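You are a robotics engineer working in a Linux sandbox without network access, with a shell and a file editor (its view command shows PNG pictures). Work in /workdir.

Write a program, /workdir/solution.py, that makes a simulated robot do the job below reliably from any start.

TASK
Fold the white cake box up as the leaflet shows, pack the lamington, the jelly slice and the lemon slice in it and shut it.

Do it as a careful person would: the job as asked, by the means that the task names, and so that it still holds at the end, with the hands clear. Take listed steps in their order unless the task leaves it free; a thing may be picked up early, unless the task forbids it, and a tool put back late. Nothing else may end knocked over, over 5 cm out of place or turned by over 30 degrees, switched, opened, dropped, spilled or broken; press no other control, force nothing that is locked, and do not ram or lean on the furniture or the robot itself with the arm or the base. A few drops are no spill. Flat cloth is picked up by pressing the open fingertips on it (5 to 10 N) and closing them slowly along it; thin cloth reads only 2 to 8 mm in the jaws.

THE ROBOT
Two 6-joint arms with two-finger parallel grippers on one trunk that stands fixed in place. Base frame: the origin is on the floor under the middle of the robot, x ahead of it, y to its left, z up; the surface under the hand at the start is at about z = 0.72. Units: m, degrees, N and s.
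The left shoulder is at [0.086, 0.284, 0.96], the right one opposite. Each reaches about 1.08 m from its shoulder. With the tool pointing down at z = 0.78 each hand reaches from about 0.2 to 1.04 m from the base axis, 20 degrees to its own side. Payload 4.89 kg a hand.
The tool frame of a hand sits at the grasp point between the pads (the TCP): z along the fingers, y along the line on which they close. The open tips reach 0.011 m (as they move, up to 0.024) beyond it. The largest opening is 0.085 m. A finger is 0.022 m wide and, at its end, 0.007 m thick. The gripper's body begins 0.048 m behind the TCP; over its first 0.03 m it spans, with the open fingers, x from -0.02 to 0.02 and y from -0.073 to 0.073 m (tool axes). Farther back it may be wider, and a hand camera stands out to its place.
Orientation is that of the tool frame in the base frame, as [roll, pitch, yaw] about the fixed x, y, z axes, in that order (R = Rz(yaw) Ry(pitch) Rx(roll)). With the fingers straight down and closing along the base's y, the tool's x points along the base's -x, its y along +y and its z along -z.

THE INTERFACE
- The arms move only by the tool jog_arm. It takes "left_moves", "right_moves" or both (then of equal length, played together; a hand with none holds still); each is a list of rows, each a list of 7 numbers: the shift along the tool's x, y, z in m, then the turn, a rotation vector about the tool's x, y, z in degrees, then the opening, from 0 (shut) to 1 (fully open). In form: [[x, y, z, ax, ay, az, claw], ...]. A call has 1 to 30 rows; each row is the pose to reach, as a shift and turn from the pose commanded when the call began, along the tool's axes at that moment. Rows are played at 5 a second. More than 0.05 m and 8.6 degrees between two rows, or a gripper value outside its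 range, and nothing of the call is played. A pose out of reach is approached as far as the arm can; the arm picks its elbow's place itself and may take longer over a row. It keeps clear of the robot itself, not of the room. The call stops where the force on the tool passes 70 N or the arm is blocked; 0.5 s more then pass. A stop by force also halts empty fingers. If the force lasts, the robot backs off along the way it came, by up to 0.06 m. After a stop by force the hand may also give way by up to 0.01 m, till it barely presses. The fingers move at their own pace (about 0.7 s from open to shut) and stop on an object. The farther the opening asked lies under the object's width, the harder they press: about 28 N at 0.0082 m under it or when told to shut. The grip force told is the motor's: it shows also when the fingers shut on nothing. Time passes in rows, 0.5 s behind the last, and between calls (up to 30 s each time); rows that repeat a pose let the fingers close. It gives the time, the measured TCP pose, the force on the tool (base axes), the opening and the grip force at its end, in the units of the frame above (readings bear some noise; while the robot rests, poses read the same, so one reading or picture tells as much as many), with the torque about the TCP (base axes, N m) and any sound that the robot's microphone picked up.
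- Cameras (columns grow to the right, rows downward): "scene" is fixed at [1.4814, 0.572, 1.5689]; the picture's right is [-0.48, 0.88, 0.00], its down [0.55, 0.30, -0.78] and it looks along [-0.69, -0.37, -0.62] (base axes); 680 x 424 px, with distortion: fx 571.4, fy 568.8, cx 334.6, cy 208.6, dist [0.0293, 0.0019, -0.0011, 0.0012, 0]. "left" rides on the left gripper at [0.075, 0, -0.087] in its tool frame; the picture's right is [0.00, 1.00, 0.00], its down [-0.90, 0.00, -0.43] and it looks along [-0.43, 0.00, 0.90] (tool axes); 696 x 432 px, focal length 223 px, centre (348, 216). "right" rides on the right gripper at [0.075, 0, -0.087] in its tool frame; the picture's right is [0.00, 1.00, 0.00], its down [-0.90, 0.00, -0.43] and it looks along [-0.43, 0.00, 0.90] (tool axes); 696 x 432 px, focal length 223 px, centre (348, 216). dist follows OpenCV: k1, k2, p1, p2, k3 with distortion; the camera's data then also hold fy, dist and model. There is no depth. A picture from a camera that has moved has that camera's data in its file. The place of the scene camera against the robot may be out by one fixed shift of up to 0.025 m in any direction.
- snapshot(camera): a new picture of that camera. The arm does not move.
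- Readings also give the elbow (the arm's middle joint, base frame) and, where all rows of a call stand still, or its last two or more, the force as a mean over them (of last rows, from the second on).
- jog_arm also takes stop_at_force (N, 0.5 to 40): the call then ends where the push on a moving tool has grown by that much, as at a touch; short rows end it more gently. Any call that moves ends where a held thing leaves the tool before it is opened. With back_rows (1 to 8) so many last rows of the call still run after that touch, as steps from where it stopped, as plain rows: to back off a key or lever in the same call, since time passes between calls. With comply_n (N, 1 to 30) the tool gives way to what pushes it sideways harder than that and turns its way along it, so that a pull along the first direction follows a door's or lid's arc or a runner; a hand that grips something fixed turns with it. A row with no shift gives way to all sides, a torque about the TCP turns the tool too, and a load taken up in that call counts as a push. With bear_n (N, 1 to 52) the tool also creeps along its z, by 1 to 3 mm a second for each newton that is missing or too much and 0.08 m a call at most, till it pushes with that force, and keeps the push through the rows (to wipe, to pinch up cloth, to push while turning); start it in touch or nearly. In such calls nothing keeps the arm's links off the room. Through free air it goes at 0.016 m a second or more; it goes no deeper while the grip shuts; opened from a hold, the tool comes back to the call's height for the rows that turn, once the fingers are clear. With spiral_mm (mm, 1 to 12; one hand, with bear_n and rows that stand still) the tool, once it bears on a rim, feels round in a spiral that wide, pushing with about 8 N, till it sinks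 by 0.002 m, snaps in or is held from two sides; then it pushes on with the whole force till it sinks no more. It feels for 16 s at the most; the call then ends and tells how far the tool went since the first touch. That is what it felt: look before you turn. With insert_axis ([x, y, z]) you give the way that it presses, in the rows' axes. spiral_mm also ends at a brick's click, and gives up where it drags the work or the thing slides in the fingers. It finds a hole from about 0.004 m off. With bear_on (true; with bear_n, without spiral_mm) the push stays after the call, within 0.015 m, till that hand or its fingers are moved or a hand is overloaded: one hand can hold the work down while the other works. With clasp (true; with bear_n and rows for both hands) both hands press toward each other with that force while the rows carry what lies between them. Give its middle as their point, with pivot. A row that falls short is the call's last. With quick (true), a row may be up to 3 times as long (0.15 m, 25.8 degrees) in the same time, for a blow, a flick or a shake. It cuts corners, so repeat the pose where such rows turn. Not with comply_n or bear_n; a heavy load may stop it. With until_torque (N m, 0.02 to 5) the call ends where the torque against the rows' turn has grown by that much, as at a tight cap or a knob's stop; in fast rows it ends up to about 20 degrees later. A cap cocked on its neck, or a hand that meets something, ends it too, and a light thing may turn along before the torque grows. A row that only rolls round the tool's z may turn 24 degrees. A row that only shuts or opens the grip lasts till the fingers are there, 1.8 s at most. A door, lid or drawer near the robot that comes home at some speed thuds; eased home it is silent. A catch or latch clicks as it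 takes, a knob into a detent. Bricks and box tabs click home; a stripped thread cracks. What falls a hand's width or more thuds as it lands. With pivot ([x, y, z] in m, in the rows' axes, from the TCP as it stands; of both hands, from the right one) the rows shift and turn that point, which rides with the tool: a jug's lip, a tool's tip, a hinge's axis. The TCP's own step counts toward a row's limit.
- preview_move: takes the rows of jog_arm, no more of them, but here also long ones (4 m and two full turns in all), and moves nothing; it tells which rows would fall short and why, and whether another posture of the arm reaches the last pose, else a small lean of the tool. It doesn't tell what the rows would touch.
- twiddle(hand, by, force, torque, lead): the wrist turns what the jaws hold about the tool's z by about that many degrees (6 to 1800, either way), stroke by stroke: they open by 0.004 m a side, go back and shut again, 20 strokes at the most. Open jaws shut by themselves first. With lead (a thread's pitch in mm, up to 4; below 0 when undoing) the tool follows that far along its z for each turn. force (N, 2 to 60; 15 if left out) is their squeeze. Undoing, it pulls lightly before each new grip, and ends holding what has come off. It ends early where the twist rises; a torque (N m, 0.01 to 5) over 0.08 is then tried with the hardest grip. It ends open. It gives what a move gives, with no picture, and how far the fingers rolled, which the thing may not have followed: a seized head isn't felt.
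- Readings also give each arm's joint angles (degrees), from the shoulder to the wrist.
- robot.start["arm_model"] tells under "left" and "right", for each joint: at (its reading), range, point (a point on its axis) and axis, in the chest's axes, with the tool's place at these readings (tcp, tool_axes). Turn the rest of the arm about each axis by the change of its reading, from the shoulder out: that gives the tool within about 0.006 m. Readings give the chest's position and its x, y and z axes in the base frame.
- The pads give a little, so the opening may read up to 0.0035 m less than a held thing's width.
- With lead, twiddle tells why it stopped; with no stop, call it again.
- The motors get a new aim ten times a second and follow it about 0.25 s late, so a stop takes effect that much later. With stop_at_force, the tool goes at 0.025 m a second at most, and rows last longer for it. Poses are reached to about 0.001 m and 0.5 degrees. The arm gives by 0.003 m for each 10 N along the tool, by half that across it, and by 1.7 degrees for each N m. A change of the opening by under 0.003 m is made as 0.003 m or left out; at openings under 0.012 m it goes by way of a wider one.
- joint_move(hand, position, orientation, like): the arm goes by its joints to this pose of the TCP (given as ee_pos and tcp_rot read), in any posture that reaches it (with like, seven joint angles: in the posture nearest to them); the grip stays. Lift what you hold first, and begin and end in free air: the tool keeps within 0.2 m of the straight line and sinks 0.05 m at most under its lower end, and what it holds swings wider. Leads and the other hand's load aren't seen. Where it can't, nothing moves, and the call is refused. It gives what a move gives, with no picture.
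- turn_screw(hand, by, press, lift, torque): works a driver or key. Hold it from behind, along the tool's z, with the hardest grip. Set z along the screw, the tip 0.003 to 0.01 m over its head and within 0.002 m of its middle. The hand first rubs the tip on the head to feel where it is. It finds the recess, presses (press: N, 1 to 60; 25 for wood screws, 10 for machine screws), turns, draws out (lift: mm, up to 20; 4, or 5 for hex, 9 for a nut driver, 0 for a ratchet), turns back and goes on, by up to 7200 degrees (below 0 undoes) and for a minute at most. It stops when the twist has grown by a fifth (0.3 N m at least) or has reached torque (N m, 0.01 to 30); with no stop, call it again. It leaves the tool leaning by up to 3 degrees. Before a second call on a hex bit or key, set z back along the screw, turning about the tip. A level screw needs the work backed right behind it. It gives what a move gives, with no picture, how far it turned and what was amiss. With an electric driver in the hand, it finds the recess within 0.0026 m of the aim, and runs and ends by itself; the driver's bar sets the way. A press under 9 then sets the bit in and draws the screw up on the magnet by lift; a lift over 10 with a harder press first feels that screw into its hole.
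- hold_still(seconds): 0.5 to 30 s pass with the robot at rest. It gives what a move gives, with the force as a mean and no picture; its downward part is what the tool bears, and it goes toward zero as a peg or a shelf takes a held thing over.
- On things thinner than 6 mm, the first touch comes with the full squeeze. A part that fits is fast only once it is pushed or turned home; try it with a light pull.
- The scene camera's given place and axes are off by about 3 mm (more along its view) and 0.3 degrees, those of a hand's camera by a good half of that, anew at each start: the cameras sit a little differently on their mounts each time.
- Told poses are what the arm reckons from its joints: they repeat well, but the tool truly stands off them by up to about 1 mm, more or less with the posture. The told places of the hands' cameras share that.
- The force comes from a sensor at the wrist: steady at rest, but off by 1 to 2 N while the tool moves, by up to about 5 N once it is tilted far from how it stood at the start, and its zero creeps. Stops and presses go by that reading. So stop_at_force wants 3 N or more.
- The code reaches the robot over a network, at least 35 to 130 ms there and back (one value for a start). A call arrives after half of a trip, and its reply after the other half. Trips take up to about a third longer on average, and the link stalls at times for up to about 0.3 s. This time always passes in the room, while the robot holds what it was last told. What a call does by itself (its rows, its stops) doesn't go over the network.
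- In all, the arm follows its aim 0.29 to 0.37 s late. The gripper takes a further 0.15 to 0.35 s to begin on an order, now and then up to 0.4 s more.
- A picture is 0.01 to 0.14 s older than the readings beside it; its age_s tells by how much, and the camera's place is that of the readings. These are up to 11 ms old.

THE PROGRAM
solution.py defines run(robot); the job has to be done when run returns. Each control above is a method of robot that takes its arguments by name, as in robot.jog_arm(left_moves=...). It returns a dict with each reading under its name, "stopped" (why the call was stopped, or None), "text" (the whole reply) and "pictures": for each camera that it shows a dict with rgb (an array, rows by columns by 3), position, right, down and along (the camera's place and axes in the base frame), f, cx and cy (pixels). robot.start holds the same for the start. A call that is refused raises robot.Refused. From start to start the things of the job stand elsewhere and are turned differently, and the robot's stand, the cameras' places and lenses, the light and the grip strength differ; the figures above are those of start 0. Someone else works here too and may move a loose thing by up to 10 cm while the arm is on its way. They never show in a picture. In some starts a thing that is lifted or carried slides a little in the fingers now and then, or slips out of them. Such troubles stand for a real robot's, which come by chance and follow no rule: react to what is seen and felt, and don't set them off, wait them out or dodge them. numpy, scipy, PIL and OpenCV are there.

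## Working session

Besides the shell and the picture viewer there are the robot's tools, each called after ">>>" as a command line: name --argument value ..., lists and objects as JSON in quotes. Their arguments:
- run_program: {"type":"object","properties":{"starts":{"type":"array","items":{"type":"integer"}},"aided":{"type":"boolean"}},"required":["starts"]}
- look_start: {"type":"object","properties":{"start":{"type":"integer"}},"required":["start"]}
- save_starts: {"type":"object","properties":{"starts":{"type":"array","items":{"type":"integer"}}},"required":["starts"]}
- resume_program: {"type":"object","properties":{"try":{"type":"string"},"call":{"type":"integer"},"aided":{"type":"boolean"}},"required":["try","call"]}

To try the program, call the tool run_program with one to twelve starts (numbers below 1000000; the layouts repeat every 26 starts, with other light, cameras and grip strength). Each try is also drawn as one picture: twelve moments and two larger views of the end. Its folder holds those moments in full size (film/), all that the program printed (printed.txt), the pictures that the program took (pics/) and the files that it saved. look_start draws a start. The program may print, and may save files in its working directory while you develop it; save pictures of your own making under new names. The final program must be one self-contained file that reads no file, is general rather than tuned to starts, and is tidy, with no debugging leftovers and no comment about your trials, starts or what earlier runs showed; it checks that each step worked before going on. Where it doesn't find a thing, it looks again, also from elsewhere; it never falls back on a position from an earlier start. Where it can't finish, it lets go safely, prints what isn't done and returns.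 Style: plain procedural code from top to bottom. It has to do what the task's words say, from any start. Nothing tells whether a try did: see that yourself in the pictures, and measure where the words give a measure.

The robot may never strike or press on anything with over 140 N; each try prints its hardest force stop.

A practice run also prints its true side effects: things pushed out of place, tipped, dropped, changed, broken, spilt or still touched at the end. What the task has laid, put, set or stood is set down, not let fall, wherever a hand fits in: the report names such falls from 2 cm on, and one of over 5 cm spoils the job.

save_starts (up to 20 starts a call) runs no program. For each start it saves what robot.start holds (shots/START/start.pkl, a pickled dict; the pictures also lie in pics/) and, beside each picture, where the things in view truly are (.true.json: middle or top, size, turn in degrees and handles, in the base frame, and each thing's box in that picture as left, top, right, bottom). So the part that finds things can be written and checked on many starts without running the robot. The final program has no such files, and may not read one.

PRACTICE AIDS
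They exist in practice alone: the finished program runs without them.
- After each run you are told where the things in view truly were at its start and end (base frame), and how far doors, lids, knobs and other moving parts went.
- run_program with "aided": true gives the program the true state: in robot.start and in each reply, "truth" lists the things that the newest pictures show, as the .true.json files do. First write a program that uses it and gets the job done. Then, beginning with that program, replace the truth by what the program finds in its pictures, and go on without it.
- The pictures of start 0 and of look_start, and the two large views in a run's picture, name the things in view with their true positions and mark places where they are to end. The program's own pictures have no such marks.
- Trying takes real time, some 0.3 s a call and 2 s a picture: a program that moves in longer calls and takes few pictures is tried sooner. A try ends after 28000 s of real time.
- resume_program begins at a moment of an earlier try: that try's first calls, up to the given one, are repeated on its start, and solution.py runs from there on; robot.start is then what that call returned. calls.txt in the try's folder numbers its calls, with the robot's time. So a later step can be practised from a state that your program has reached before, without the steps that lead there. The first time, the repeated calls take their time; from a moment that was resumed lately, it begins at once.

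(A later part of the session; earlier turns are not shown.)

```bash
cd /workdir && cat parts/c_box.py parts/d_eyes.py
```

```text
# ---------------------------------------------------------------- the box's shape

SIDE = {1: "left", -1: "right"}
END = {1: "front", -1: "back"}


def both_halves(half):
    return half + [(x, -y) for x, y in half[::-1]]


def blank_panels():
    """Each panel: its parent, a point of its crease, the bearing in which it lies, its outline."""
    rim, roll, hinge = HALF_X + WALL, HALF_X + WALL + TOP, -HALF_X - WALL
    tip, nose = roll + INNER, hinge - LID
    panels = {
        "floor": (None, (0, 0), 0, both_halves([(HALF_X, HALF_Y), (-HALF_X, HALF_Y)])),
        "front wall": ("floor", (HALF_X, 0), 0, both_halves([(rim, HALF_Y), (HALF_X, HALF_Y)])),
        "wall top": ("front wall", (rim, 0), 0, both_halves([(roll, 78), (rim, 78)])),
        "inner wall": ("wall top", (roll, 0), 0, both_halves(
            [(tip, 27), (tip + 3, 29), (tip + 3, 60), (tip, 62), (tip, 75.5), (roll, 78)])),
        "back wall": ("floor", (-HALF_X, 0), 180, both_halves([(-HALF_X, HALF_Y), (hinge, HALF_Y)])),
        "lid": ("back wall", (hinge, 0), 180, both_halves([(hinge, LID_HALF), (nose, LID_HALF)])),
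        "flap": ("lid", (nose, 0), 180, both_halves([(nose, 72), (nose - FLAP, 60)])),
    }
    for sy in SIDE:
        edge = HALF_Y + WALL - 0.7
        outline = [(EAR_X, HALF_Y), (EAR_X, edge), (-EAR_X, edge), (-EAR_X, HALF_Y)]
        panels[f"{SIDE[sy]} side"] = ("floor", (0, sy * HALF_Y), sy * 90, [(x, sy * y) for x, y in outline])
        outline = [(-145.5, LID_HALF), (-148, 87.5), (-158.5, 100), (-175.5, 111.3), (-194, 121), (-277, 121), (-293.8, LID_HALF)]
        panels[f"{SIDE[sy]} wing"] = ("lid", (-225, sy * LID_HALF), sy * 90, [(x, sy * y) for x, y in outline])
        for sx in END:
            outline = [(EAR_X, 85), (142, 85), (142, 121.7), (123, 131.7), (EAR_X, 131.7)]
            panels[f"{SIDE[sy]} {END[sx]} ear"] = (f"{SIDE[sy]} side", (sx * EAR_X, sy * 108), 90 - sx * 90,
                                                   [(sx * x, sy * y) for x, y in outline])
    return panels


PANELS = blank_panels()


def panel_frame(name, folds):
    """The turn and shift that take a panel from the flat blank to where these folds put it."""
    parent, crease, outward, _ = PANELS[name]
    if parent is None:
        return np.eye(3), np.zeros(3)
    turn = turn_about(np.cross(heading(outward), UP), folds.get(name, 0.0))
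    crease = np.array([*crease, CARD / 2])
    outer, shift = panel_frame(parent, folds)
    return outer @ turn, outer @ (crease - turn @ crease) + shift


def on_panel(name, points, folds, depth=CARD / 2):
    """Points (x, y) of the flat blank, on a folded panel; depth is 0 on its outer face."""
    turn, shift = panel_frame(name, folds)
    points = np.asarray(points, float)
    return np.concatenate([points, np.full((*points.shape[:-1], 1), depth)], -1) @ turn.T + shift


def panel_grid(name, pitch):
    """Points all over a flat panel and along its outline."""
    outline = np.array(PANELS[name][3], float)
    low, high = outline.min(0), outline.max(0)
    grid = np.mgrid[low[0]:high[0]:pitch, low[1]:high[1]:pitch].reshape(2, -1).T
    inside = [cv2.pointPolygonTest(outline.astype(np.float32), (float(x), float(y)), False) >= 0 for x, y in grid]
    rim = [np.linspace(a, b, int(np.linalg.norm(b - a) / pitch) + 2) for a, b in zip(outline, np.roll(outline, -1, 0))]
    return np.vstack([grid[inside], *rim])


PANEL_GRIDS = {name: panel_grid(name, 9.0) for name in PANELS}


def standing_card(*changes, only=PANELS):
    """A search tree of the card that stands up now, or will after each of these changes of its folds."""
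    points = np.vstack([on_panel(name, PANEL_GRIDS[name], {**S.folds, **change})
                        for change in ({}, *changes) for name in only])
    points = points[points[:, 2] > 10]
    return cKDTree(to_base(points)) if len(points) else None


def set_folds(folds):
    """Note how the creases stand, and so how high the hands must travel."""
    S.folds.update(folds)
    S.over = 75 + max(40, *(on_panel(name, PANELS[name][3], S.folds)[:, 2].max() for name in PANELS))


# ---------------------------------------------------------------- pictures

BLOOM = 0.45         # pixels by which a white face seems to outgrow its edge


def make_view(camera, picture):
    """A picture with its camera, a measure of how much each pixel looks like card, and a mask of the robot."""
    rgb = picture["rgb"].astype(np.float32)
    red, green, blue = cv2.split(cv2.GaussianBlur(rgb, (0, 0), 0.7))
    view = SimpleNamespace(
        camera=camera, rgb=rgb, position=1000 * np.array(picture["position"]),
        axes=np.array([picture["right"], picture["down"], picture["along"]]),
        focal=np.array([picture["f"], picture.get("fy", picture["f"])]), centre=np.array([picture["cx"], picture["cy"]]),
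        dist=picture.get("dist", [0.0] * 5), light=green + blue, pale=np.log((green + blue + 20) * (green + 10) / (red + 10)))
    view.free = ~robot_mask(view)
    grey = (red < 1.25 * green) & (blue > 0.68 * green) & (blue < 1.35 * green)
    view.white = np.where(grey & (green > 0.42 * np.percentile(green[view.free], 98)), 1, -1).astype(np.float32) * view.free
    return view


def robot_mask(view):
    height, width = view.light.shape
    pixels = np.stack(np.meshgrid(np.arange(2, width, 4), np.arange(2, height, 4)), -1)
    rays = np.concatenate([(pixels - view.centre) / view.focal, np.ones((*pixels.shape[:2], 1))], -1) @ view.axes
    rays /= np.linalg.norm(rays, axis=-1, keepdims=True)
    covered = np.zeros(rays.shape[:2], bool)
    for hand in HANDS:
        arm = arm_spheres(hand, S.pose[hand])
        first = HAND_SPHERES if hand == view.camera else 0
        centres, radii = arm.centres[0, first:] - view.position, arm.radii[first:] + (25 if view.camera == "scene" else 5)
        along = rays @ centres.T
        covered |= ((along > 0) & ((centres ** 2).sum(1) - along ** 2 < radii ** 2)).any(-1)
    covered = cv2.resize(covered.astype(np.uint8), (width, height), interpolation=cv2.INTER_NEAREST)
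    if view.camera != "scene":
        grip = S.pose[view.camera][6]
        notch, top = (0, -0.08) if view.camera == S.carrier else (max(0.3 * grip - 0.03, 0), 0.05)
        fingers = both_halves([(top + 2.2 * notch, 0), (top, notch), (top, 0.13 + 0.4 * grip), (0.83, 1.6), (1.2, 1.6)])
        cv2.fillPoly(covered, [(np.fliplr(fingers) * view.focal + view.centre).astype(np.int32)], 1)
    return covered > 0


def eye(view):
    """The camera's place and axes, corrected for the way it sits on its mount."""
    mount = S.mounts[view.camera]
    return view.position + mount[:3] @ view.axes, turn_about(mount[3:], 1).T @ view.axes


def project(view, points):
    """The pixels of points of the base frame; what lies behind the camera lands far outside the picture."""
    position, axes = eye(view)
    x, y, depth = np.moveaxis((points - position) @ axes.T, -1, 0)
    x, y = x / np.maximum(depth, 1.0), y / np.maximum(depth, 1.0)
    if any(view.dist):
        k1, k2, p1, p2, k3 = view.dist
        square = np.minimum(x * x + y * y, 2.0)
        radial = 1 + square * (k1 + square * (k2 + square * k3))
        x, y = x * radial + 2 * p1 * x * y + p2 * (square + 2 * x * x), y * radial + 2 * p2 * x * y + p1 * (square + 2 * y * y)
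    return np.stack([np.where(depth > 1.0, x, 50.0), y], -1) * view.focal + view.centre - 0.5


def sample(image, pixels):
    """The image's values at these pixels (rows of them), and zero outside it."""
    if not pixels.size:
        return np.zeros(pixels.shape[:-1] + image.shape[2:])
    return cv2.remap(np.asarray(image, np.float32), pixels.astype(np.float32), None, cv2.INTER_LINEAR)


def placed(points, places):
    """Points of a thing, for each of many places (x, y, yaw) of it on the table."""
    cos, sin = cosd(places[:, 2:]), sind(places[:, 2:])
    x, y, z = points.T
    return np.stack([places[:, :1] + cos * x - sin * y, places[:, 1:2] + sin * x + cos * y, S.table + z + 0 * cos], -1)


def place_grid(middle, reach, step):
    return np.stack(np.meshgrid(*[np.arange(-r, r + s / 2, s) + m for m, r, s in zip(middle, reach, step)]), -1).reshape(-1, 3)


def best_place(probes, places):
    """The place at which most probes agree; a probe is a view, an image of it, points of a thing and their weights."""
    score = np.zeros(len(places))
    for view, image, points, weights in probes:
        for k in range(0, len(places), 8000):
            score[k:k + 8000] += sample(image, project(view, placed(points, places[k:k + 8000]))) @ weights
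    return places[score.argmax()], score.max()


def fit_edges(views, shape, values, spread, searches=(12, 6, 4, 4)):
    """Adjust values (with this prior spread) till the white edges of a shape lie on those in the pictures.

    shape(values) gives a function that lists the edges for a view: points, outward steps and, if asked, which show.
    Gives the values and, for each view, which of its edge points show and which were found.
    """
    start, values, spread = np.array(values, float), np.array(values, float), np.array(spread, float)
    for search in searches:
        edges, found = shape(values), []
        for view in views:
            points, outward, shows = edges(view, True)
            pixels = project(view, points)
            normals = edge_normals(view, points, outward, pixels)
            offsets, seen = find_edges(view, pixels, normals, search, shows)
            slack = 1.2 + 1.2 * view.focal[0] / np.linalg.norm(points - view.position, axis=1)
            found.append(SimpleNamespace(pixels=pixels, normals=normals, offsets=offsets, slack=slack, shows=seen, hit=np.isfinite(offsets)))
        slopes = []
        for k, step in enumerate(0.02 * np.minimum(spread, 10)):
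            edges = shape(values + step * (np.arange(len(values)) == k))
            slopes.append(np.concatenate([((project(view, edges(view, False)[0][f.hit]) - f.pixels[f.hit]) * f.normals[f.hit]).sum(1)
                                          for view, f in zip(views, found)]) / step)
        slopes, offsets = np.transpose(slopes), np.concatenate([f.offsets[f.hit] for f in found])
        change = np.zeros(len(values))
        for scale in np.geomspace(search, max(search / 8, 1.0), 8):
            weights = 1 / (1 + ((offsets - slopes @ change) / scale) ** 2) ** 2
            normal = slopes.T @ (slopes * weights[:, None]) + np.diag(spread ** -2)
            change = np.linalg.solve(normal, slopes.T @ (weights * offsets) + (start - values) / spread ** 2)
        values += change
    shape(values)
    for f in found:
        f.hit = np.abs(np.nan_to_num(f.offsets, nan=np.inf)) < f.slack
    return values, found


def edge_normals(view, points, outward, pixels):
    """In the picture, the unit vectors that point out across edges; outward holds each edge's direction and its outside."""
    along = project(view, points + outward[:, 0]) - pixels
    normals = along[:, ::-1] * [1, -1] / np.maximum(np.linalg.norm(along, axis=1, keepdims=True), 1e-9)
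    return normals * np.sign(((project(view, points + outward[:, 1]) - pixels) * normals).sum(1, keepdims=True))


def find_edges(view, pixels, normals, search, shows):
    """How far along each normal the picture steps from card to something else (or NaN), and which could be looked at."""
    ticks = np.arange(-search - 3, search + 3.1, 0.5)
    line = pixels[:, None] + normals[:, None] * ticks[:, None]
    seen = shows & (sample(view.free, line[:, np.abs(ticks) <= 4]).min(1, initial=1) > 0.99)
    sideways = normals[:, None, ::-1] * [1.2, -1.2]
    pale, light = (sum(sample(image, line + k * sideways) for k in (-1, 0, 1)) / 3 for image in (view.pale, view.light))
    drop = (pale[:, :-4] - pale[:, 4:]) * (sample(view.free, line[:, 4:]) > 0.99)
    peak = (drop[:, 4:-4] * (1 - 0.5 * np.abs(ticks[6:-6]) / search)).argmax(1) + 6
    rows = np.arange(len(pixels))[:, None]
    around = peak[:, None] + np.arange(-4, 5)
    fall = np.maximum(light[rows, around - 1] - light[rows, around + 1], 0) ** 2 + 1e-6
    offsets = (fall * ticks[around]).sum(1) / fall.sum(1) - BLOOM
    return np.where(seen & (drop[rows[:, 0], peak - 2] > 0.15), offsets, np.nan), seen


# ---------------------------------------------------------------- seeing the box

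def outline_points(outline, pitch):
    """Points along an outline, each with the direction of its edge and the outward one."""
    outline = np.array(outline, float)
    turn = np.sign(cv2.contourArea(outline.astype(np.float32), oriented=True))
    rows = []
    for a, b in zip(outline, np.roll(outline, -1, 0)):
        length = np.linalg.norm(b - a)
        count, (x, y) = int(length / pitch), (b - a) / length
        rows += [[(*(a + (b - a) * (k + 1) / (count + 1)), 0), (x, y, 0), (turn * y, -turn * x, 0)] for k in range(count)]
    return np.array(rows)


def blank_chart():
    """The flat blank at a pixel per mm, each panel with its number, and the edge points of each panel."""
    chart = np.full((700, 700), -1, np.int32)
    for number, (_, _, _, outline) in enumerate(PANELS.values()):
        cv2.fillPoly(chart, [np.round(16 * (np.array(outline) + 350)).astype(np.int32)], number, shift=4)
    edges = {}
    for name, (_, _, _, outline) in PANELS.items():
        rows = outline_points(outline, 7.0)
        beyond = np.round(rows[:, 0] + 1.4 * rows[:, 2] + 350).astype(int)
        edges[name] = rows, chart[beyond[:, 1], beyond[:, 0]] >= 0
    return chart, edges


CHART, PANEL_EDGES = blank_chart()
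EDGE_CREASE = np.concatenate([crease for _, crease in PANEL_EDGES.values()])
EDGE_OF_LID = np.concatenate([np.full(len(rows), name == "lid") for name, (rows, _) in PANEL_EDGES.items()])


def first_card(frames, position, points):
    """How far the first card lies along the lines from a place through points, as a share of their length."""
    nearest = np.full(len(points), np.inf)
    for number, (turn, shift) in enumerate(frames):
        origin, rays = (position - shift) @ turn, (points - position) @ turn
        for depth in (0, CARD):
            share = (depth - origin[2]) / np.where(np.abs(rays[:, 2]) < 1e-6, 1e-6, rays[:, 2])
            spot = np.clip(np.round(origin[:2] + share[:, None] * rays[:, :2] + 350), 0, 699).astype(int)
            nearest = np.where((share > 0) & (CHART[spot[:, 1], spot[:, 0]] == number), np.minimum(nearest, share), nearest)
    return nearest


def box_edges(place, folds):
    """The function that lists the edges of the box's white faces for a view."""
    frames = [(turn_about(UP, place[2]) @ turn, to_base(shift, place)) for turn, shift in (panel_frame(name, folds) for name in PANELS)]
    rows = np.concatenate([PANEL_EDGES[name][0] @ turn.T for name, (turn, _) in zip(PANELS, frames)])
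    counts = [len(PANEL_EDGES[name][0]) for name in PANELS]
    normal = np.repeat([turn[:, 2] for turn, _ in frames], counts, 0)
    middle = rows[:, 0] + np.repeat([shift for _, shift in frames], counts, 0) + normal * CARD / 2

    def edges(view, test):
        position = eye(view)[0]
        distance = np.linalg.norm(position - middle, axis=1, keepdims=True)
        sight = (position - middle) / distance
        facing = (sight * normal).sum(1, keepdims=True)
        across = np.cross(rows[:, 1], sight)
        across *= np.sign((across * rows[:, 2]).sum(1, keepdims=True)) / np.linalg.norm(across, axis=1, keepdims=True)
        points = middle + CARD / 2 * np.where(EDGE_CREASE[:, None], across, normal * np.sign(facing))
        if not test:
            return points, None, None
        pixel = distance / view.focal[0]
        open_view = first_card(frames, position, points - 1.5 * across) > 1 - 5 / np.maximum(np.abs(facing[:, 0]), 0.3) / distance[:, 0]
        behind = first_card(frames, position, points + (1 + 1.5 * pixel) * across)
        rim = ~EDGE_CREASE & (CARD * (sight * rows[:, 2]).sum(1) > 0.9 * pixel[:, 0]) & (behind > 1 - 1 / distance[:, 0])
        if folds.get("lid", 0) > 70:        # the dark gap round a shut lid shows better than the rims beside it
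            rim = EDGE_OF_LID & ((sight * rows[:, 2]).sum(1) < 0.3)
        return points, np.stack([rows[:, 1], across], 1), open_view & (np.abs(facing[:, 0]) > 0.12) & (np.isinf(behind) | rim)
    return edges


def box_probes(views, gap):
    """Probes for the box as it is thought to stand: card just inside its outline, none just outside."""
    edges, probes = box_edges(S.box, S.folds), []
    for view in views:
        points, outward, shows = edges(view, True)
        points, across = points[shows][::3], outward[shows][::3, 1]
        probes.append((view, view.white, to_box(np.vstack([points - gap * across, points + gap * across])), np.repeat([1, -1], len(points))))
    return probes


def blank_probes(views, gap):
    """Probes for the flat blank, this far inside and outside its outline."""
    rows = np.concatenate([rows for rows, _ in PANEL_EDGES.values()])[~EDGE_CREASE][::4]
    points = np.vstack([rows[:, 0] - gap * rows[:, 2], rows[:, 0] + gap * rows[:, 2]]) + CARD * UP
    on_card = CHART[(points[:, 1] + 350).astype(int), (points[:, 0] + 350).astype(int).clip(0)] >= 0
    return [(view, view.white, points, np.where(on_card, 1 / on_card.mean(), -1 / (1 - on_card.mean()))) for view in views]


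def search_blank(views):
    """The place of the flat blank, anywhere before the robot; end for end it looks much alike, so both ways are tried."""
    place, _ = best_place(blank_probes(views, 18), place_grid((675, 0, 0), (400, 475, 176), (25, 25, 8)))
    turned = (*to_base((NOSE_X - FLAP + HALF_X + WALL + TOP + INNER, 0, 0), place)[:2], place[2] + 180)
    places = np.vstack([place_grid(middle, (40, 40, 8), (5, 5, 1)) for middle in (place, turned)])
    return best_place(blank_probes(views, 8), places)[0]


def swinging(panel):
    """Which edge points move when this panel is folded."""
    before, after = (np.concatenate([on_panel(name, rows[:, 0, :2], {**S.folds, panel: fold}) for name, (rows, _) in PANEL_EDGES.items()])
                     for fold in (0, 10))
    return np.linalg.norm(after - before, axis=1) > 3


def share_found(found, meant=True):
    """Of the edge points that should show, or some of them: the share that was found, and their number."""
    shows = sum(np.sum(f.shows & meant) for f in found)
    return sum(np.sum(f.hit & meant) for f in found) / max(shows, 1), shows


def calibrate(views):
    """Fit the flat blank's place and the mounts of the cameras to pictures from many sides."""
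    def shape(values):
        S.box, S.mounts = values[:3], dict(zip(CAMERAS, values[3:].reshape(3, 6)))
        return box_edges(S.box, S.folds)

    spread = [30, 30, 10] + [1.5, 1.5, 2, 0.15, 0.15, 0.15] * 2 + [15, 15, 15, 0.3, 0.3, 0.3]
    return fit_edges(views, shape, [*S.box] + [0] * 18, spread, (16, 10, 6, 4, 4))[1]


def fit_box(views, searches):
    """Fit the box's place and the folds of the panels that stand free."""
    names = [name for name, fold in S.folds.items() if abs(fold) > 2 and not (name in TRAY and is_done("front wall"))]

    def shape(values):
        S.box = values[:3]
        S.folds.update(zip(names, values[3:]))
        return box_edges(S.box, S.folds)

    return fit_edges(views, shape, [*S.box, *(S.folds[name] for name in names)], [3, 3, 1] + [3] * len(names), searches)[1]


def support(views, change):
    """How well the pictures agree with the box after this change of its folds."""
    edges, total = box_edges(S.box, {**S.folds, **change}), 0.0
    for view in views:
        points, outward, shows = edges(view, True)
        pixels = project(view, points)
        offsets, seen = find_edges(view, pixels, edge_normals(view, points, outward, pixels), 4, shows)
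        total += np.nansum(np.maximum(1 - (offsets / 3.5) ** 2, 0)) - 0.4 * seen.sum()
    return total
```

```bash
cd /workdir && cat parts/d_things.py parts/d_view.py
```

```text
# ---------------------------------------------------------------- seeing the other things

# Length, width and height of the blocks on the table.
BLOCKS = {"lamington": (70, 38, 26), "jelly slice": (70, 38, 25), "lemon slice": (70, 38, 23), "board": (100, 240, 10)}
CAKES = list(BLOCKS)[:3]
BOARD_TOP = BLOCKS["board"][2]
# The leaflet leans back; in its frame x is the way that it faces.
LEAFLET = np.array([[96, 210, 2], [96, -210, 2], [-38, -210, 265], [-38, 210, 265]], float)


def tints(view, blur=0.7):
    """For each pixel: red over green and green over blue, both as logarithms."""
    red, green, blue = cv2.split(np.log(cv2.GaussianBlur(view.rgb, (0, 0), blur) + 5))
    return red - green, green - blue


def likeness(name, view):
    """For each pixel, from 0 to 1, how much it looks like this block."""
    red, yellow = tints(view)
    if name == "lamington":
        grain = cv2.cornerMinEigenVal(np.log(view.light + 20), 5)
        speckle = cv2.medianBlur(np.sqrt(np.maximum(grain, 0)), 5)
        like = np.clip([(speckle - 0.015) / 0.035, (0.65 - np.add(*tints(view, 2.0))) / 0.2], 0, 1).prod(0)
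        like = cv2.GaussianBlur(cv2.erode(like, np.ones((3, 3))), (0, 0), 1.0)
    else:
        like = {"jelly slice": (red - 2 * yellow + 0.1) / 0.9, "lemon slice": (yellow - red - 0.15) / 0.3,
                "board": (yellow - red + 0.2) / 0.25}[name]
    return np.where(view.free, np.clip(like, 0, 1), 0.2)


def block_probes(name, views, base, gap, near=None):
    """Probes just inside and outside a block's outline; near a known place they allow for the sides that show."""
    length, width, height = BLOCKS[name]
    rows = outline_points(both_halves([(length / 2, width / 2), (-length / 2, width / 2)]), 2 + gap)
    edge, out = rows[:, 0] + (base + height) * UP, rows[:, 2]
    probes = []
    for view in views:
        rim = edge.copy()
        if near is not None:
            rim[((to_box(eye(view)[0], near) - edge) * out).sum(1) > 0, 2] = base
        inner = rim if name == "lamington" else edge       # only the lamington's sides are like its top
        probes.append((view, likeness(name, view), np.vstack([inner - gap * out, rim + gap * out]), np.repeat([1, -1], len(edge)) / len(edge)))
    return probes


def search_block(name, views, base, middle, reach):
    """The place of a block that stands at this height within reach of a point, and how plainly the best view shows it."""
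    places = place_grid((*middle[:2], 0), (reach, reach, 82.5), (10, 10, 15))
    place, _ = best_place(block_probes(name, views, base, 9), places[on_table(places[:, :2]) > -20])
    for gap, span, step in ((5, (28, 28, 15), (4, 4, 3)), (2.5, (8, 8, 4), (2, 2, 2)), (1.2, (3, 3, 3), (0.5, 0.5, 1))):
        place, _ = best_place(block_probes(name, views, base, gap, place), place_grid(place, span, step))
    ample, plain = 0.8 if name == "lamington" else 0.35, 0.0     # glare washes the colours out, but not the coconut
    for view, image, points, _ in block_probes(name, views, base, 6, place):
        pixels = project(view, placed(points, place[None])).reshape(2, -1, 2)
        contrast = np.subtract(*sample(image, pixels)) * sample(view.free, pixels).min(0)
        plain = max(plain, np.clip(contrast / ample, -1, 1).mean())
    return place, plain


def leaflet_edges(place):
    """The function that lists the edges of the leaflet for a view."""
    corners = to_base(LEAFLET, place)
    share = np.linspace(0.04, 0.96, 24)[:, None]
    points = np.vstack([a + (b - a) * share for a, b in zip(corners, np.roll(corners, -1, 0))])
    along = np.repeat(np.roll(corners, -1, 0) - corners, len(share), 0)
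    along /= np.linalg.norm(along, axis=1, keepdims=True)
    outward = np.stack([along, -np.roll(along, -len(share), 0)], 1)
    return lambda view, test: (points, outward, np.ones(len(points), bool))


def search_leaflet(views):
    """The place of the leaflet: the one white sheet of its size besides the blank."""
    points, outward, _ = leaflet_edges((0, 0, 0))(None, True)
    points, outward = to_box(points[::3], (0, 0, 0)), outward[::3, 1]
    points = np.vstack([points - 60 * outward, points - 20 * outward, points + 25 * outward])
    probes = []
    for view in views:
        image = view.white.copy()
        for _, _, _, outline in PANELS.values():
            cv2.fillPoly(image, [project(view, to_base(np.pad(outline, ((0, 0), (0, 1))))).astype(np.int32)], 0)
        probes.append((view, image, points, np.repeat([0.5, 0.5, -1], len(outward))))
    places = place_grid((800, 0, 0), (450, 600, 175), (25, 25, 10))
    place, _ = best_place(probes, places[on_table(places[:, :2]) > 0])
    place, _ = best_place(probes, place_grid(place, (30, 30, 10), (6, 6, 2)))
    place, found = fit_edges(views, leaflet_edges, place, (20, 20, 8))
    return place, sum(f.hit.sum() for f in found)


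def find_table(views):
    """The near right and far left corners of the table's top, which has the colour that lies round the blank."""
    cells = place_grid((800, 0, 0), (700, 900, 0), (10, 10, 1)).reshape(-1, 141, 3) + [0, 0, S.table]
    hues = []
    for view in views:
        pixels = project(view, cells)
        red, yellow = (sample(tint, pixels) for tint in tints(view, 1.5))
        hues.append(np.where((sample(view.free, pixels) > 0.99) & (red + yellow > 0.35), np.arctan2(yellow, red), np.nan))
    hues = np.array(hues)
    by_blank = np.linalg.norm(cells - to_base((0, 0, 0)), axis=2) < 250
    votes = np.nansum(np.sign(0.22 - np.abs(hues - np.nanmedian(hues[:, by_blank]))), 0).clip(-2, 2) - 0.1
    total = np.pad(votes.cumsum(0).cumsum(1), (1, 0))
    best = (-np.inf, None)
    for low, high in itertools.combinations(range(len(total)), 2):
        strip = total[high] - total[low]
        gain = strip - np.minimum.accumulate(strip)
        if gain.max() > best[0]:
            best = (gain.max(), [cells[low, strip[:gain.argmax() + 1].argmin(), :2], cells[high - 1, gain.argmax() - 1, :2]])
    return np.array(best[1])


def on_table(points):
    """How far each point lies inside the table's edges."""
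    return np.minimum(points[..., :2] - S.corners[0], S.corners[1] - points[..., :2]).min(-1)


def block_top(name):
    """Points all over the top of a block."""
    length, width, height = BLOCKS[name]
    return np.mgrid[-length / 2:length / 2:11j, -width / 2:width / 2:complex(width // 9 + 1), :1].reshape(3, -1).T + height * UP


def note_obstacles():
    """Search trees of the leaflet with its stand, and of the board with the cakes that lie about."""
    share = np.linspace(0, 1, 22)[:, None]
    sheet = np.vstack([np.linspace(a, b, 30) for a, b in zip(LEAFLET[0] * share + LEAFLET[3] * (1 - share),
                                                             LEAFLET[1] * share + LEAFLET[2] * (1 - share))])
    S.obstacles = {"leaflet": cKDTree(to_base(np.vstack([sheet, sheet[::3] * [1.4, 1, 0] - [38, 0, 0]]), S.leaflet))}
    for name, (place, base) in S.blocks.items():
        if name not in S.packed:
            S.obstacles[name] = cKDTree(to_base(block_top(name) + base * UP, place))


# ---------------------------------------------------------------- looking

# Poses (x, y, yaw, lean_x) of the left hand high over the table, which the right one mirrors; a second round if need be.
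SURVEYS = ([(450, 260, 180, 0), (620, 260, 90, 0), (620, 260, 270, 0), (760, 230, 180, -15)],
           [(450, 200, 90, 0), (560, 380, 225, 0), (700, 170, 135, -10), (760, 330, 90, -15)])
# A hand's camera in the frame of its tool.
CAMERA_AT = np.array([75.0, 0, -87])
CAMERA_AXES = np.array([[0, 1, 0], [-0.9, 0, -0.43], [-0.43, 0, 0.9]])


def leaflet_mask(view):
    """The pixels that the leaflet covers; it is as white as the box."""
    mask = np.zeros(view.free.shape, np.uint8)
    pixels = project(view, S.obstacles["leaflet"].data) if S.obstacles else np.zeros((0, 2))
    pixels = pixels[np.abs(pixels).max(1, initial=0) < 3000].astype(np.int32)
    return (cv2.fillConvexPoly(mask, cv2.convexHull(pixels), 1) if len(pixels) else mask) > 0


def look(cameras):
    """New views from these cameras."""
    views = [make_view(camera, S.robot.snapshot(camera=camera)["pictures"][camera]) for camera in cameras]
    for view in views:
        view.free &= ~leaflet_mask(view)
        view.white *= view.free
    return views


def viewpoint(hand, target, yaw):
    """A pose with this yaw from which the hand sees the target from close by, with the other hand parked; or None."""
    toward = heading(bearing(S.arm[hand].base - target))
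    aside = arm_spheres(other(hand), parked(other(hand)))
    for lean, back in itertools.product((0, 12, 24, 36, 48), (0, 60)):
        pose = np.array([0, 0, 0, yaw, *(lean * toward[:2]), 0.0])
        pose[:3] = target + back * toward - tool_axes(pose) @ [35, 0, 160]
        arm = arm_spheres(hand, raised(pose, S.over))
        if min(room_clearance(arm)[0], mutual_clearance(arm, aside)[0]) > 20:
            return raised(pose, S.over)
    return None


def go_round(target, hands, turns):
    """Bring these hands in turn to places round the target, and name the hand each time that it is there."""
    for hand in hands:
        for turn in turns:
            pose = viewpoint(hand, target, 180 + turn)
            if pose is not None:
                travel({hand: pose, other(hand): parked(other(hand))})
                yield hand


def nearer_first(point):
    return HANDS if point[1] > 0 else HANDS[::-1]


def survey():
    """Find the blank, the table's edges, the leaflet, the board and the cakes; give the views that showed them."""
    glide([{hand: raised([*S.pose[hand][:6], 0], 340) for hand in HANDS}])
    for poses in SURVEYS * 2:
        views = []
        for x, y, yaw, lean in poses:
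            glide([{hand: [x, side * y, S.table + 340, side * yaw, lean, 0, 0] for hand, side in zip(HANDS, (1, -1))}])
            views += look(HANDS)
        glide([{hand: parked(hand) for hand in HANDS}])
        views += look(["scene"])
        S.box = search_blank(views)
        share, count = share_found(calibrate(views))
        if share < 0.7 or count < 200:
            continue
        S.corners = find_table(views)
        S.leaflet, edges = search_leaflet(views)
        board, plain = search_block("board", views, 0, (750, 0), 450)
        cakes = {name: search_block(name, views, BOARD_TOP, board, 220) for name in CAKES}
        note("survey", share, count, edges, plain, [round(score, 2) for _, score in cakes.values()], S.box, S.leaflet, S.corners.T.tolist())
        if edges > 100 and min(plain, *(score for _, score in cakes.values())) > 0.6:
            S.blocks = {"board": (board, 0), **{name: (place, BOARD_TOP) for name, (place, _) in cakes.items()}}
            note_obstacles()
            return views
    raise Failed("the blank, the leaflet and the cakes were not all found")


def calibrate_close(views):
    """Learn how the hand cameras sit from these views of the blank and close ones, leaving out those from before it was moved."""
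    for hand in go_round(to_base((-40, 0, 0)), HANDS, (-90, 0, 90)):
        before, view = S.box, look([hand])
        if not place_box(view):
            continue
        views = (views if apart(before, S.box) < 8 else []) + view
    if {view.camera for view in views} < set(HANDS) or len(views) < 4:
        return False
    travel({hand: parked(hand) for hand in HANDS})
    return share_found(calibrate(views + look(["scene"])))[0] > 0.75


def place_panel(views, panel):
    """Find how a panel has come to stand; tell whether the views show that plainly, the more so if it is a surprise."""
    step = STEPS[panel]
    scores = np.array([support(views, outcome) + 2.5 * (step.need <= outcome[panel] < step.after[panel] + 13) for outcome in step.outcomes])
    best = step.outcomes[scores.argmax()]
    lead = scores.max() - max(score for score, rival in zip(scores, step.outcomes) if abs(rival[panel] - best[panel]) > 13)
    S.folds.update(best)
    share, count = share_found(fit_box(views, (6, 4, 4)), swinging(panel))
    note(f"    own {share:.2f}/{count} lead {lead:.1f} = {S.folds[panel]:.0f}")
    return lead > 5.5 and share > 0.65 and count >= 6


def place_box(views, panel=None):
    """Update the box's place and folds from these views, if they show it plainly, and this panel of it."""
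    box, folds = S.box, dict(S.folds)
    for reach in (0, 130):
        if reach:
            place, _ = best_place(box_probes(views, 10), place_grid(box, (reach, reach, 32), (8, 8, 4)))
            S.box, _ = best_place(box_probes(views, 4), place_grid(place, (10, 10, 4), (2, 2, 1)))
        found, plain = fit_box(views, (10, 6, 4)), True
        if panel:
            plain, found = place_panel(views, panel), fit_box(views, (4,))
        share, count = share_found(found)
        report(views, panel, reach, share, count)
        if share > 0.68 and count >= 40 and plain:
            set_folds({})
            return True
        S.box, S.folds = box, dict(folds)
        if share > 0.9:
            break
    return False


def see_box(cameras, panel=None):
    return place_box(look(cameras), panel)


def viewpoints(panel):
    """Hands and poses from which the box would show best, and whether this panel has sprung back; unlike each other."""
    own = swinging(panel)
    shapes = [box_edges(S.box, {**S.folds, panel: S.folds.get(panel, 0) + more}) for more in (5, 0, -10)]
    middle, found = on_panel(panel, PANELS[panel][3], S.folds).mean(0) * [1, 1, 0], []
    for hand, yaw, x, y in itertools.product(HANDS, (0, 90, 180, 270), (-110, 0, 110), (-110, 0, 110)):
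        pose = viewpoint(hand, to_base(middle + [x, y, 0]), S.box[2] + yaw)
        if pose is None:
            continue
        axes = tool_axes(pose)
        view = SimpleNamespace(camera=hand, position=pose[:3] + axes @ CAMERA_AT, axes=CAMERA_AXES @ axes.T, dist=[0],
                               focal=np.full(2, 223.0), centre=np.array([330, 200]), free=np.ones((200, 660), bool))
        free, seen = ~leaflet_mask(view), []
        for edges in shapes:
            points, _, shows = edges(view, True)
            pixels = project(view, points)
            seen.append((pixels, shows & (sample(free, pixels[None])[0] > 0.99)))
        (_, beyond), (pixels, shows), (sprung, would_show) = seen
        telling = (beyond & shows & own).sum() + (cKDTree(pixels[shows]).query(sprung[would_show & own])[0] > 5).sum()
        way = np.linalg.norm((unwound(hand, pose)[0] - S.pose[hand])[:4] * [1, 1, 1, 4])
        found.append(SimpleNamespace(hand=hand, pose=pose, position=view.position, telling=telling,
                                     ease=min(shows.sum() / 250, 0.5) - way / 5000))
    while found:
        ample = 1 + 0.8 * max(entry.telling for entry in found)
        best = max(found, key=lambda entry: min(entry.telling / ample, 1) + entry.ease)
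        found = [entry for entry in found if np.linalg.norm(entry.position - best.position) > 80]
        yield best.hand, best.pose


def find_box(panel=None):
    """See the box, and this panel of it, from one place after another."""
    views = []
    for hand, pose in itertools.islice(viewpoints(panel or "floor"), 6):
        travel({hand: pose, other(hand): parked(other(hand))})
        views = views[-1:] + look([hand])
        if place_box(views, panel) or place_box(views[-1:] + look(["scene"]), panel):
            return
    raise Failed(f"the box's {panel or 'place'} could not be made out")


def base_at(place):
    """The height of what a cake at this place stands on."""
    if np.abs(to_box([*place[:2], 0])[:2]).max() < HALF_Y - 10:
        return CARD
    on_board = np.all(np.abs(to_box([*place[:2], 0], S.blocks["board"][0])[:2]) < np.divide(BLOCKS["board"][:2], 2))
    return BOARD_TOP if on_board else 0


def place_block(name, views, reach, plain=0.7):
    """Update the place of a cake or the board from these views, if they show it plainly."""
    old, base = S.blocks[name]
    place, score = search_block(name, views, base, old, reach)
    if name in CAKES and base_at(place) != base:
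        base = base_at(place)
        place, score = search_block(name, views, base, place, 20)
    report_cake(views, name, place, base, score)
    if score > plain:
        S.blocks[name] = np.array([*place[:2], old[2] + (place[2] - old[2] + 90) % 180 - 90]), base
        note_obstacles()
    return score > plain


def see_cake(name, cameras, reach=130, plain=0.7):
    return place_block(name, look(cameras), reach, plain)


def find_cake(name):
    """Look for a cake round its last place, then over the board and the box."""
    for place in (S.blocks[name][0], S.blocks["board"][0], S.box):
        for hand in go_round(to_base((0, 0, 0), place), nearer_first(place)[:1], (0, 90, -90)):
            if see_cake(name, [hand, "scene"], 400):
                return
    raise Failed(f"the {name} was not found")


def find_cakes():
    """See anew where the board and the cakes that are still to be packed lie."""
    board = S.blocks["board"][0]
    views = [view for hand in go_round(to_base((0, 0, 0), board), nearer_first(board)[:1], (90, -90)) for view in look([hand])]
    travel({hand: parked(hand) for hand in HANDS})
    views += look(["scene"])
    place_block("board", views, 150, 0.6)
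    for name in CAKES:
        if name not in S.packed and not place_block(name, views, 200):
            find_cake(name)
```

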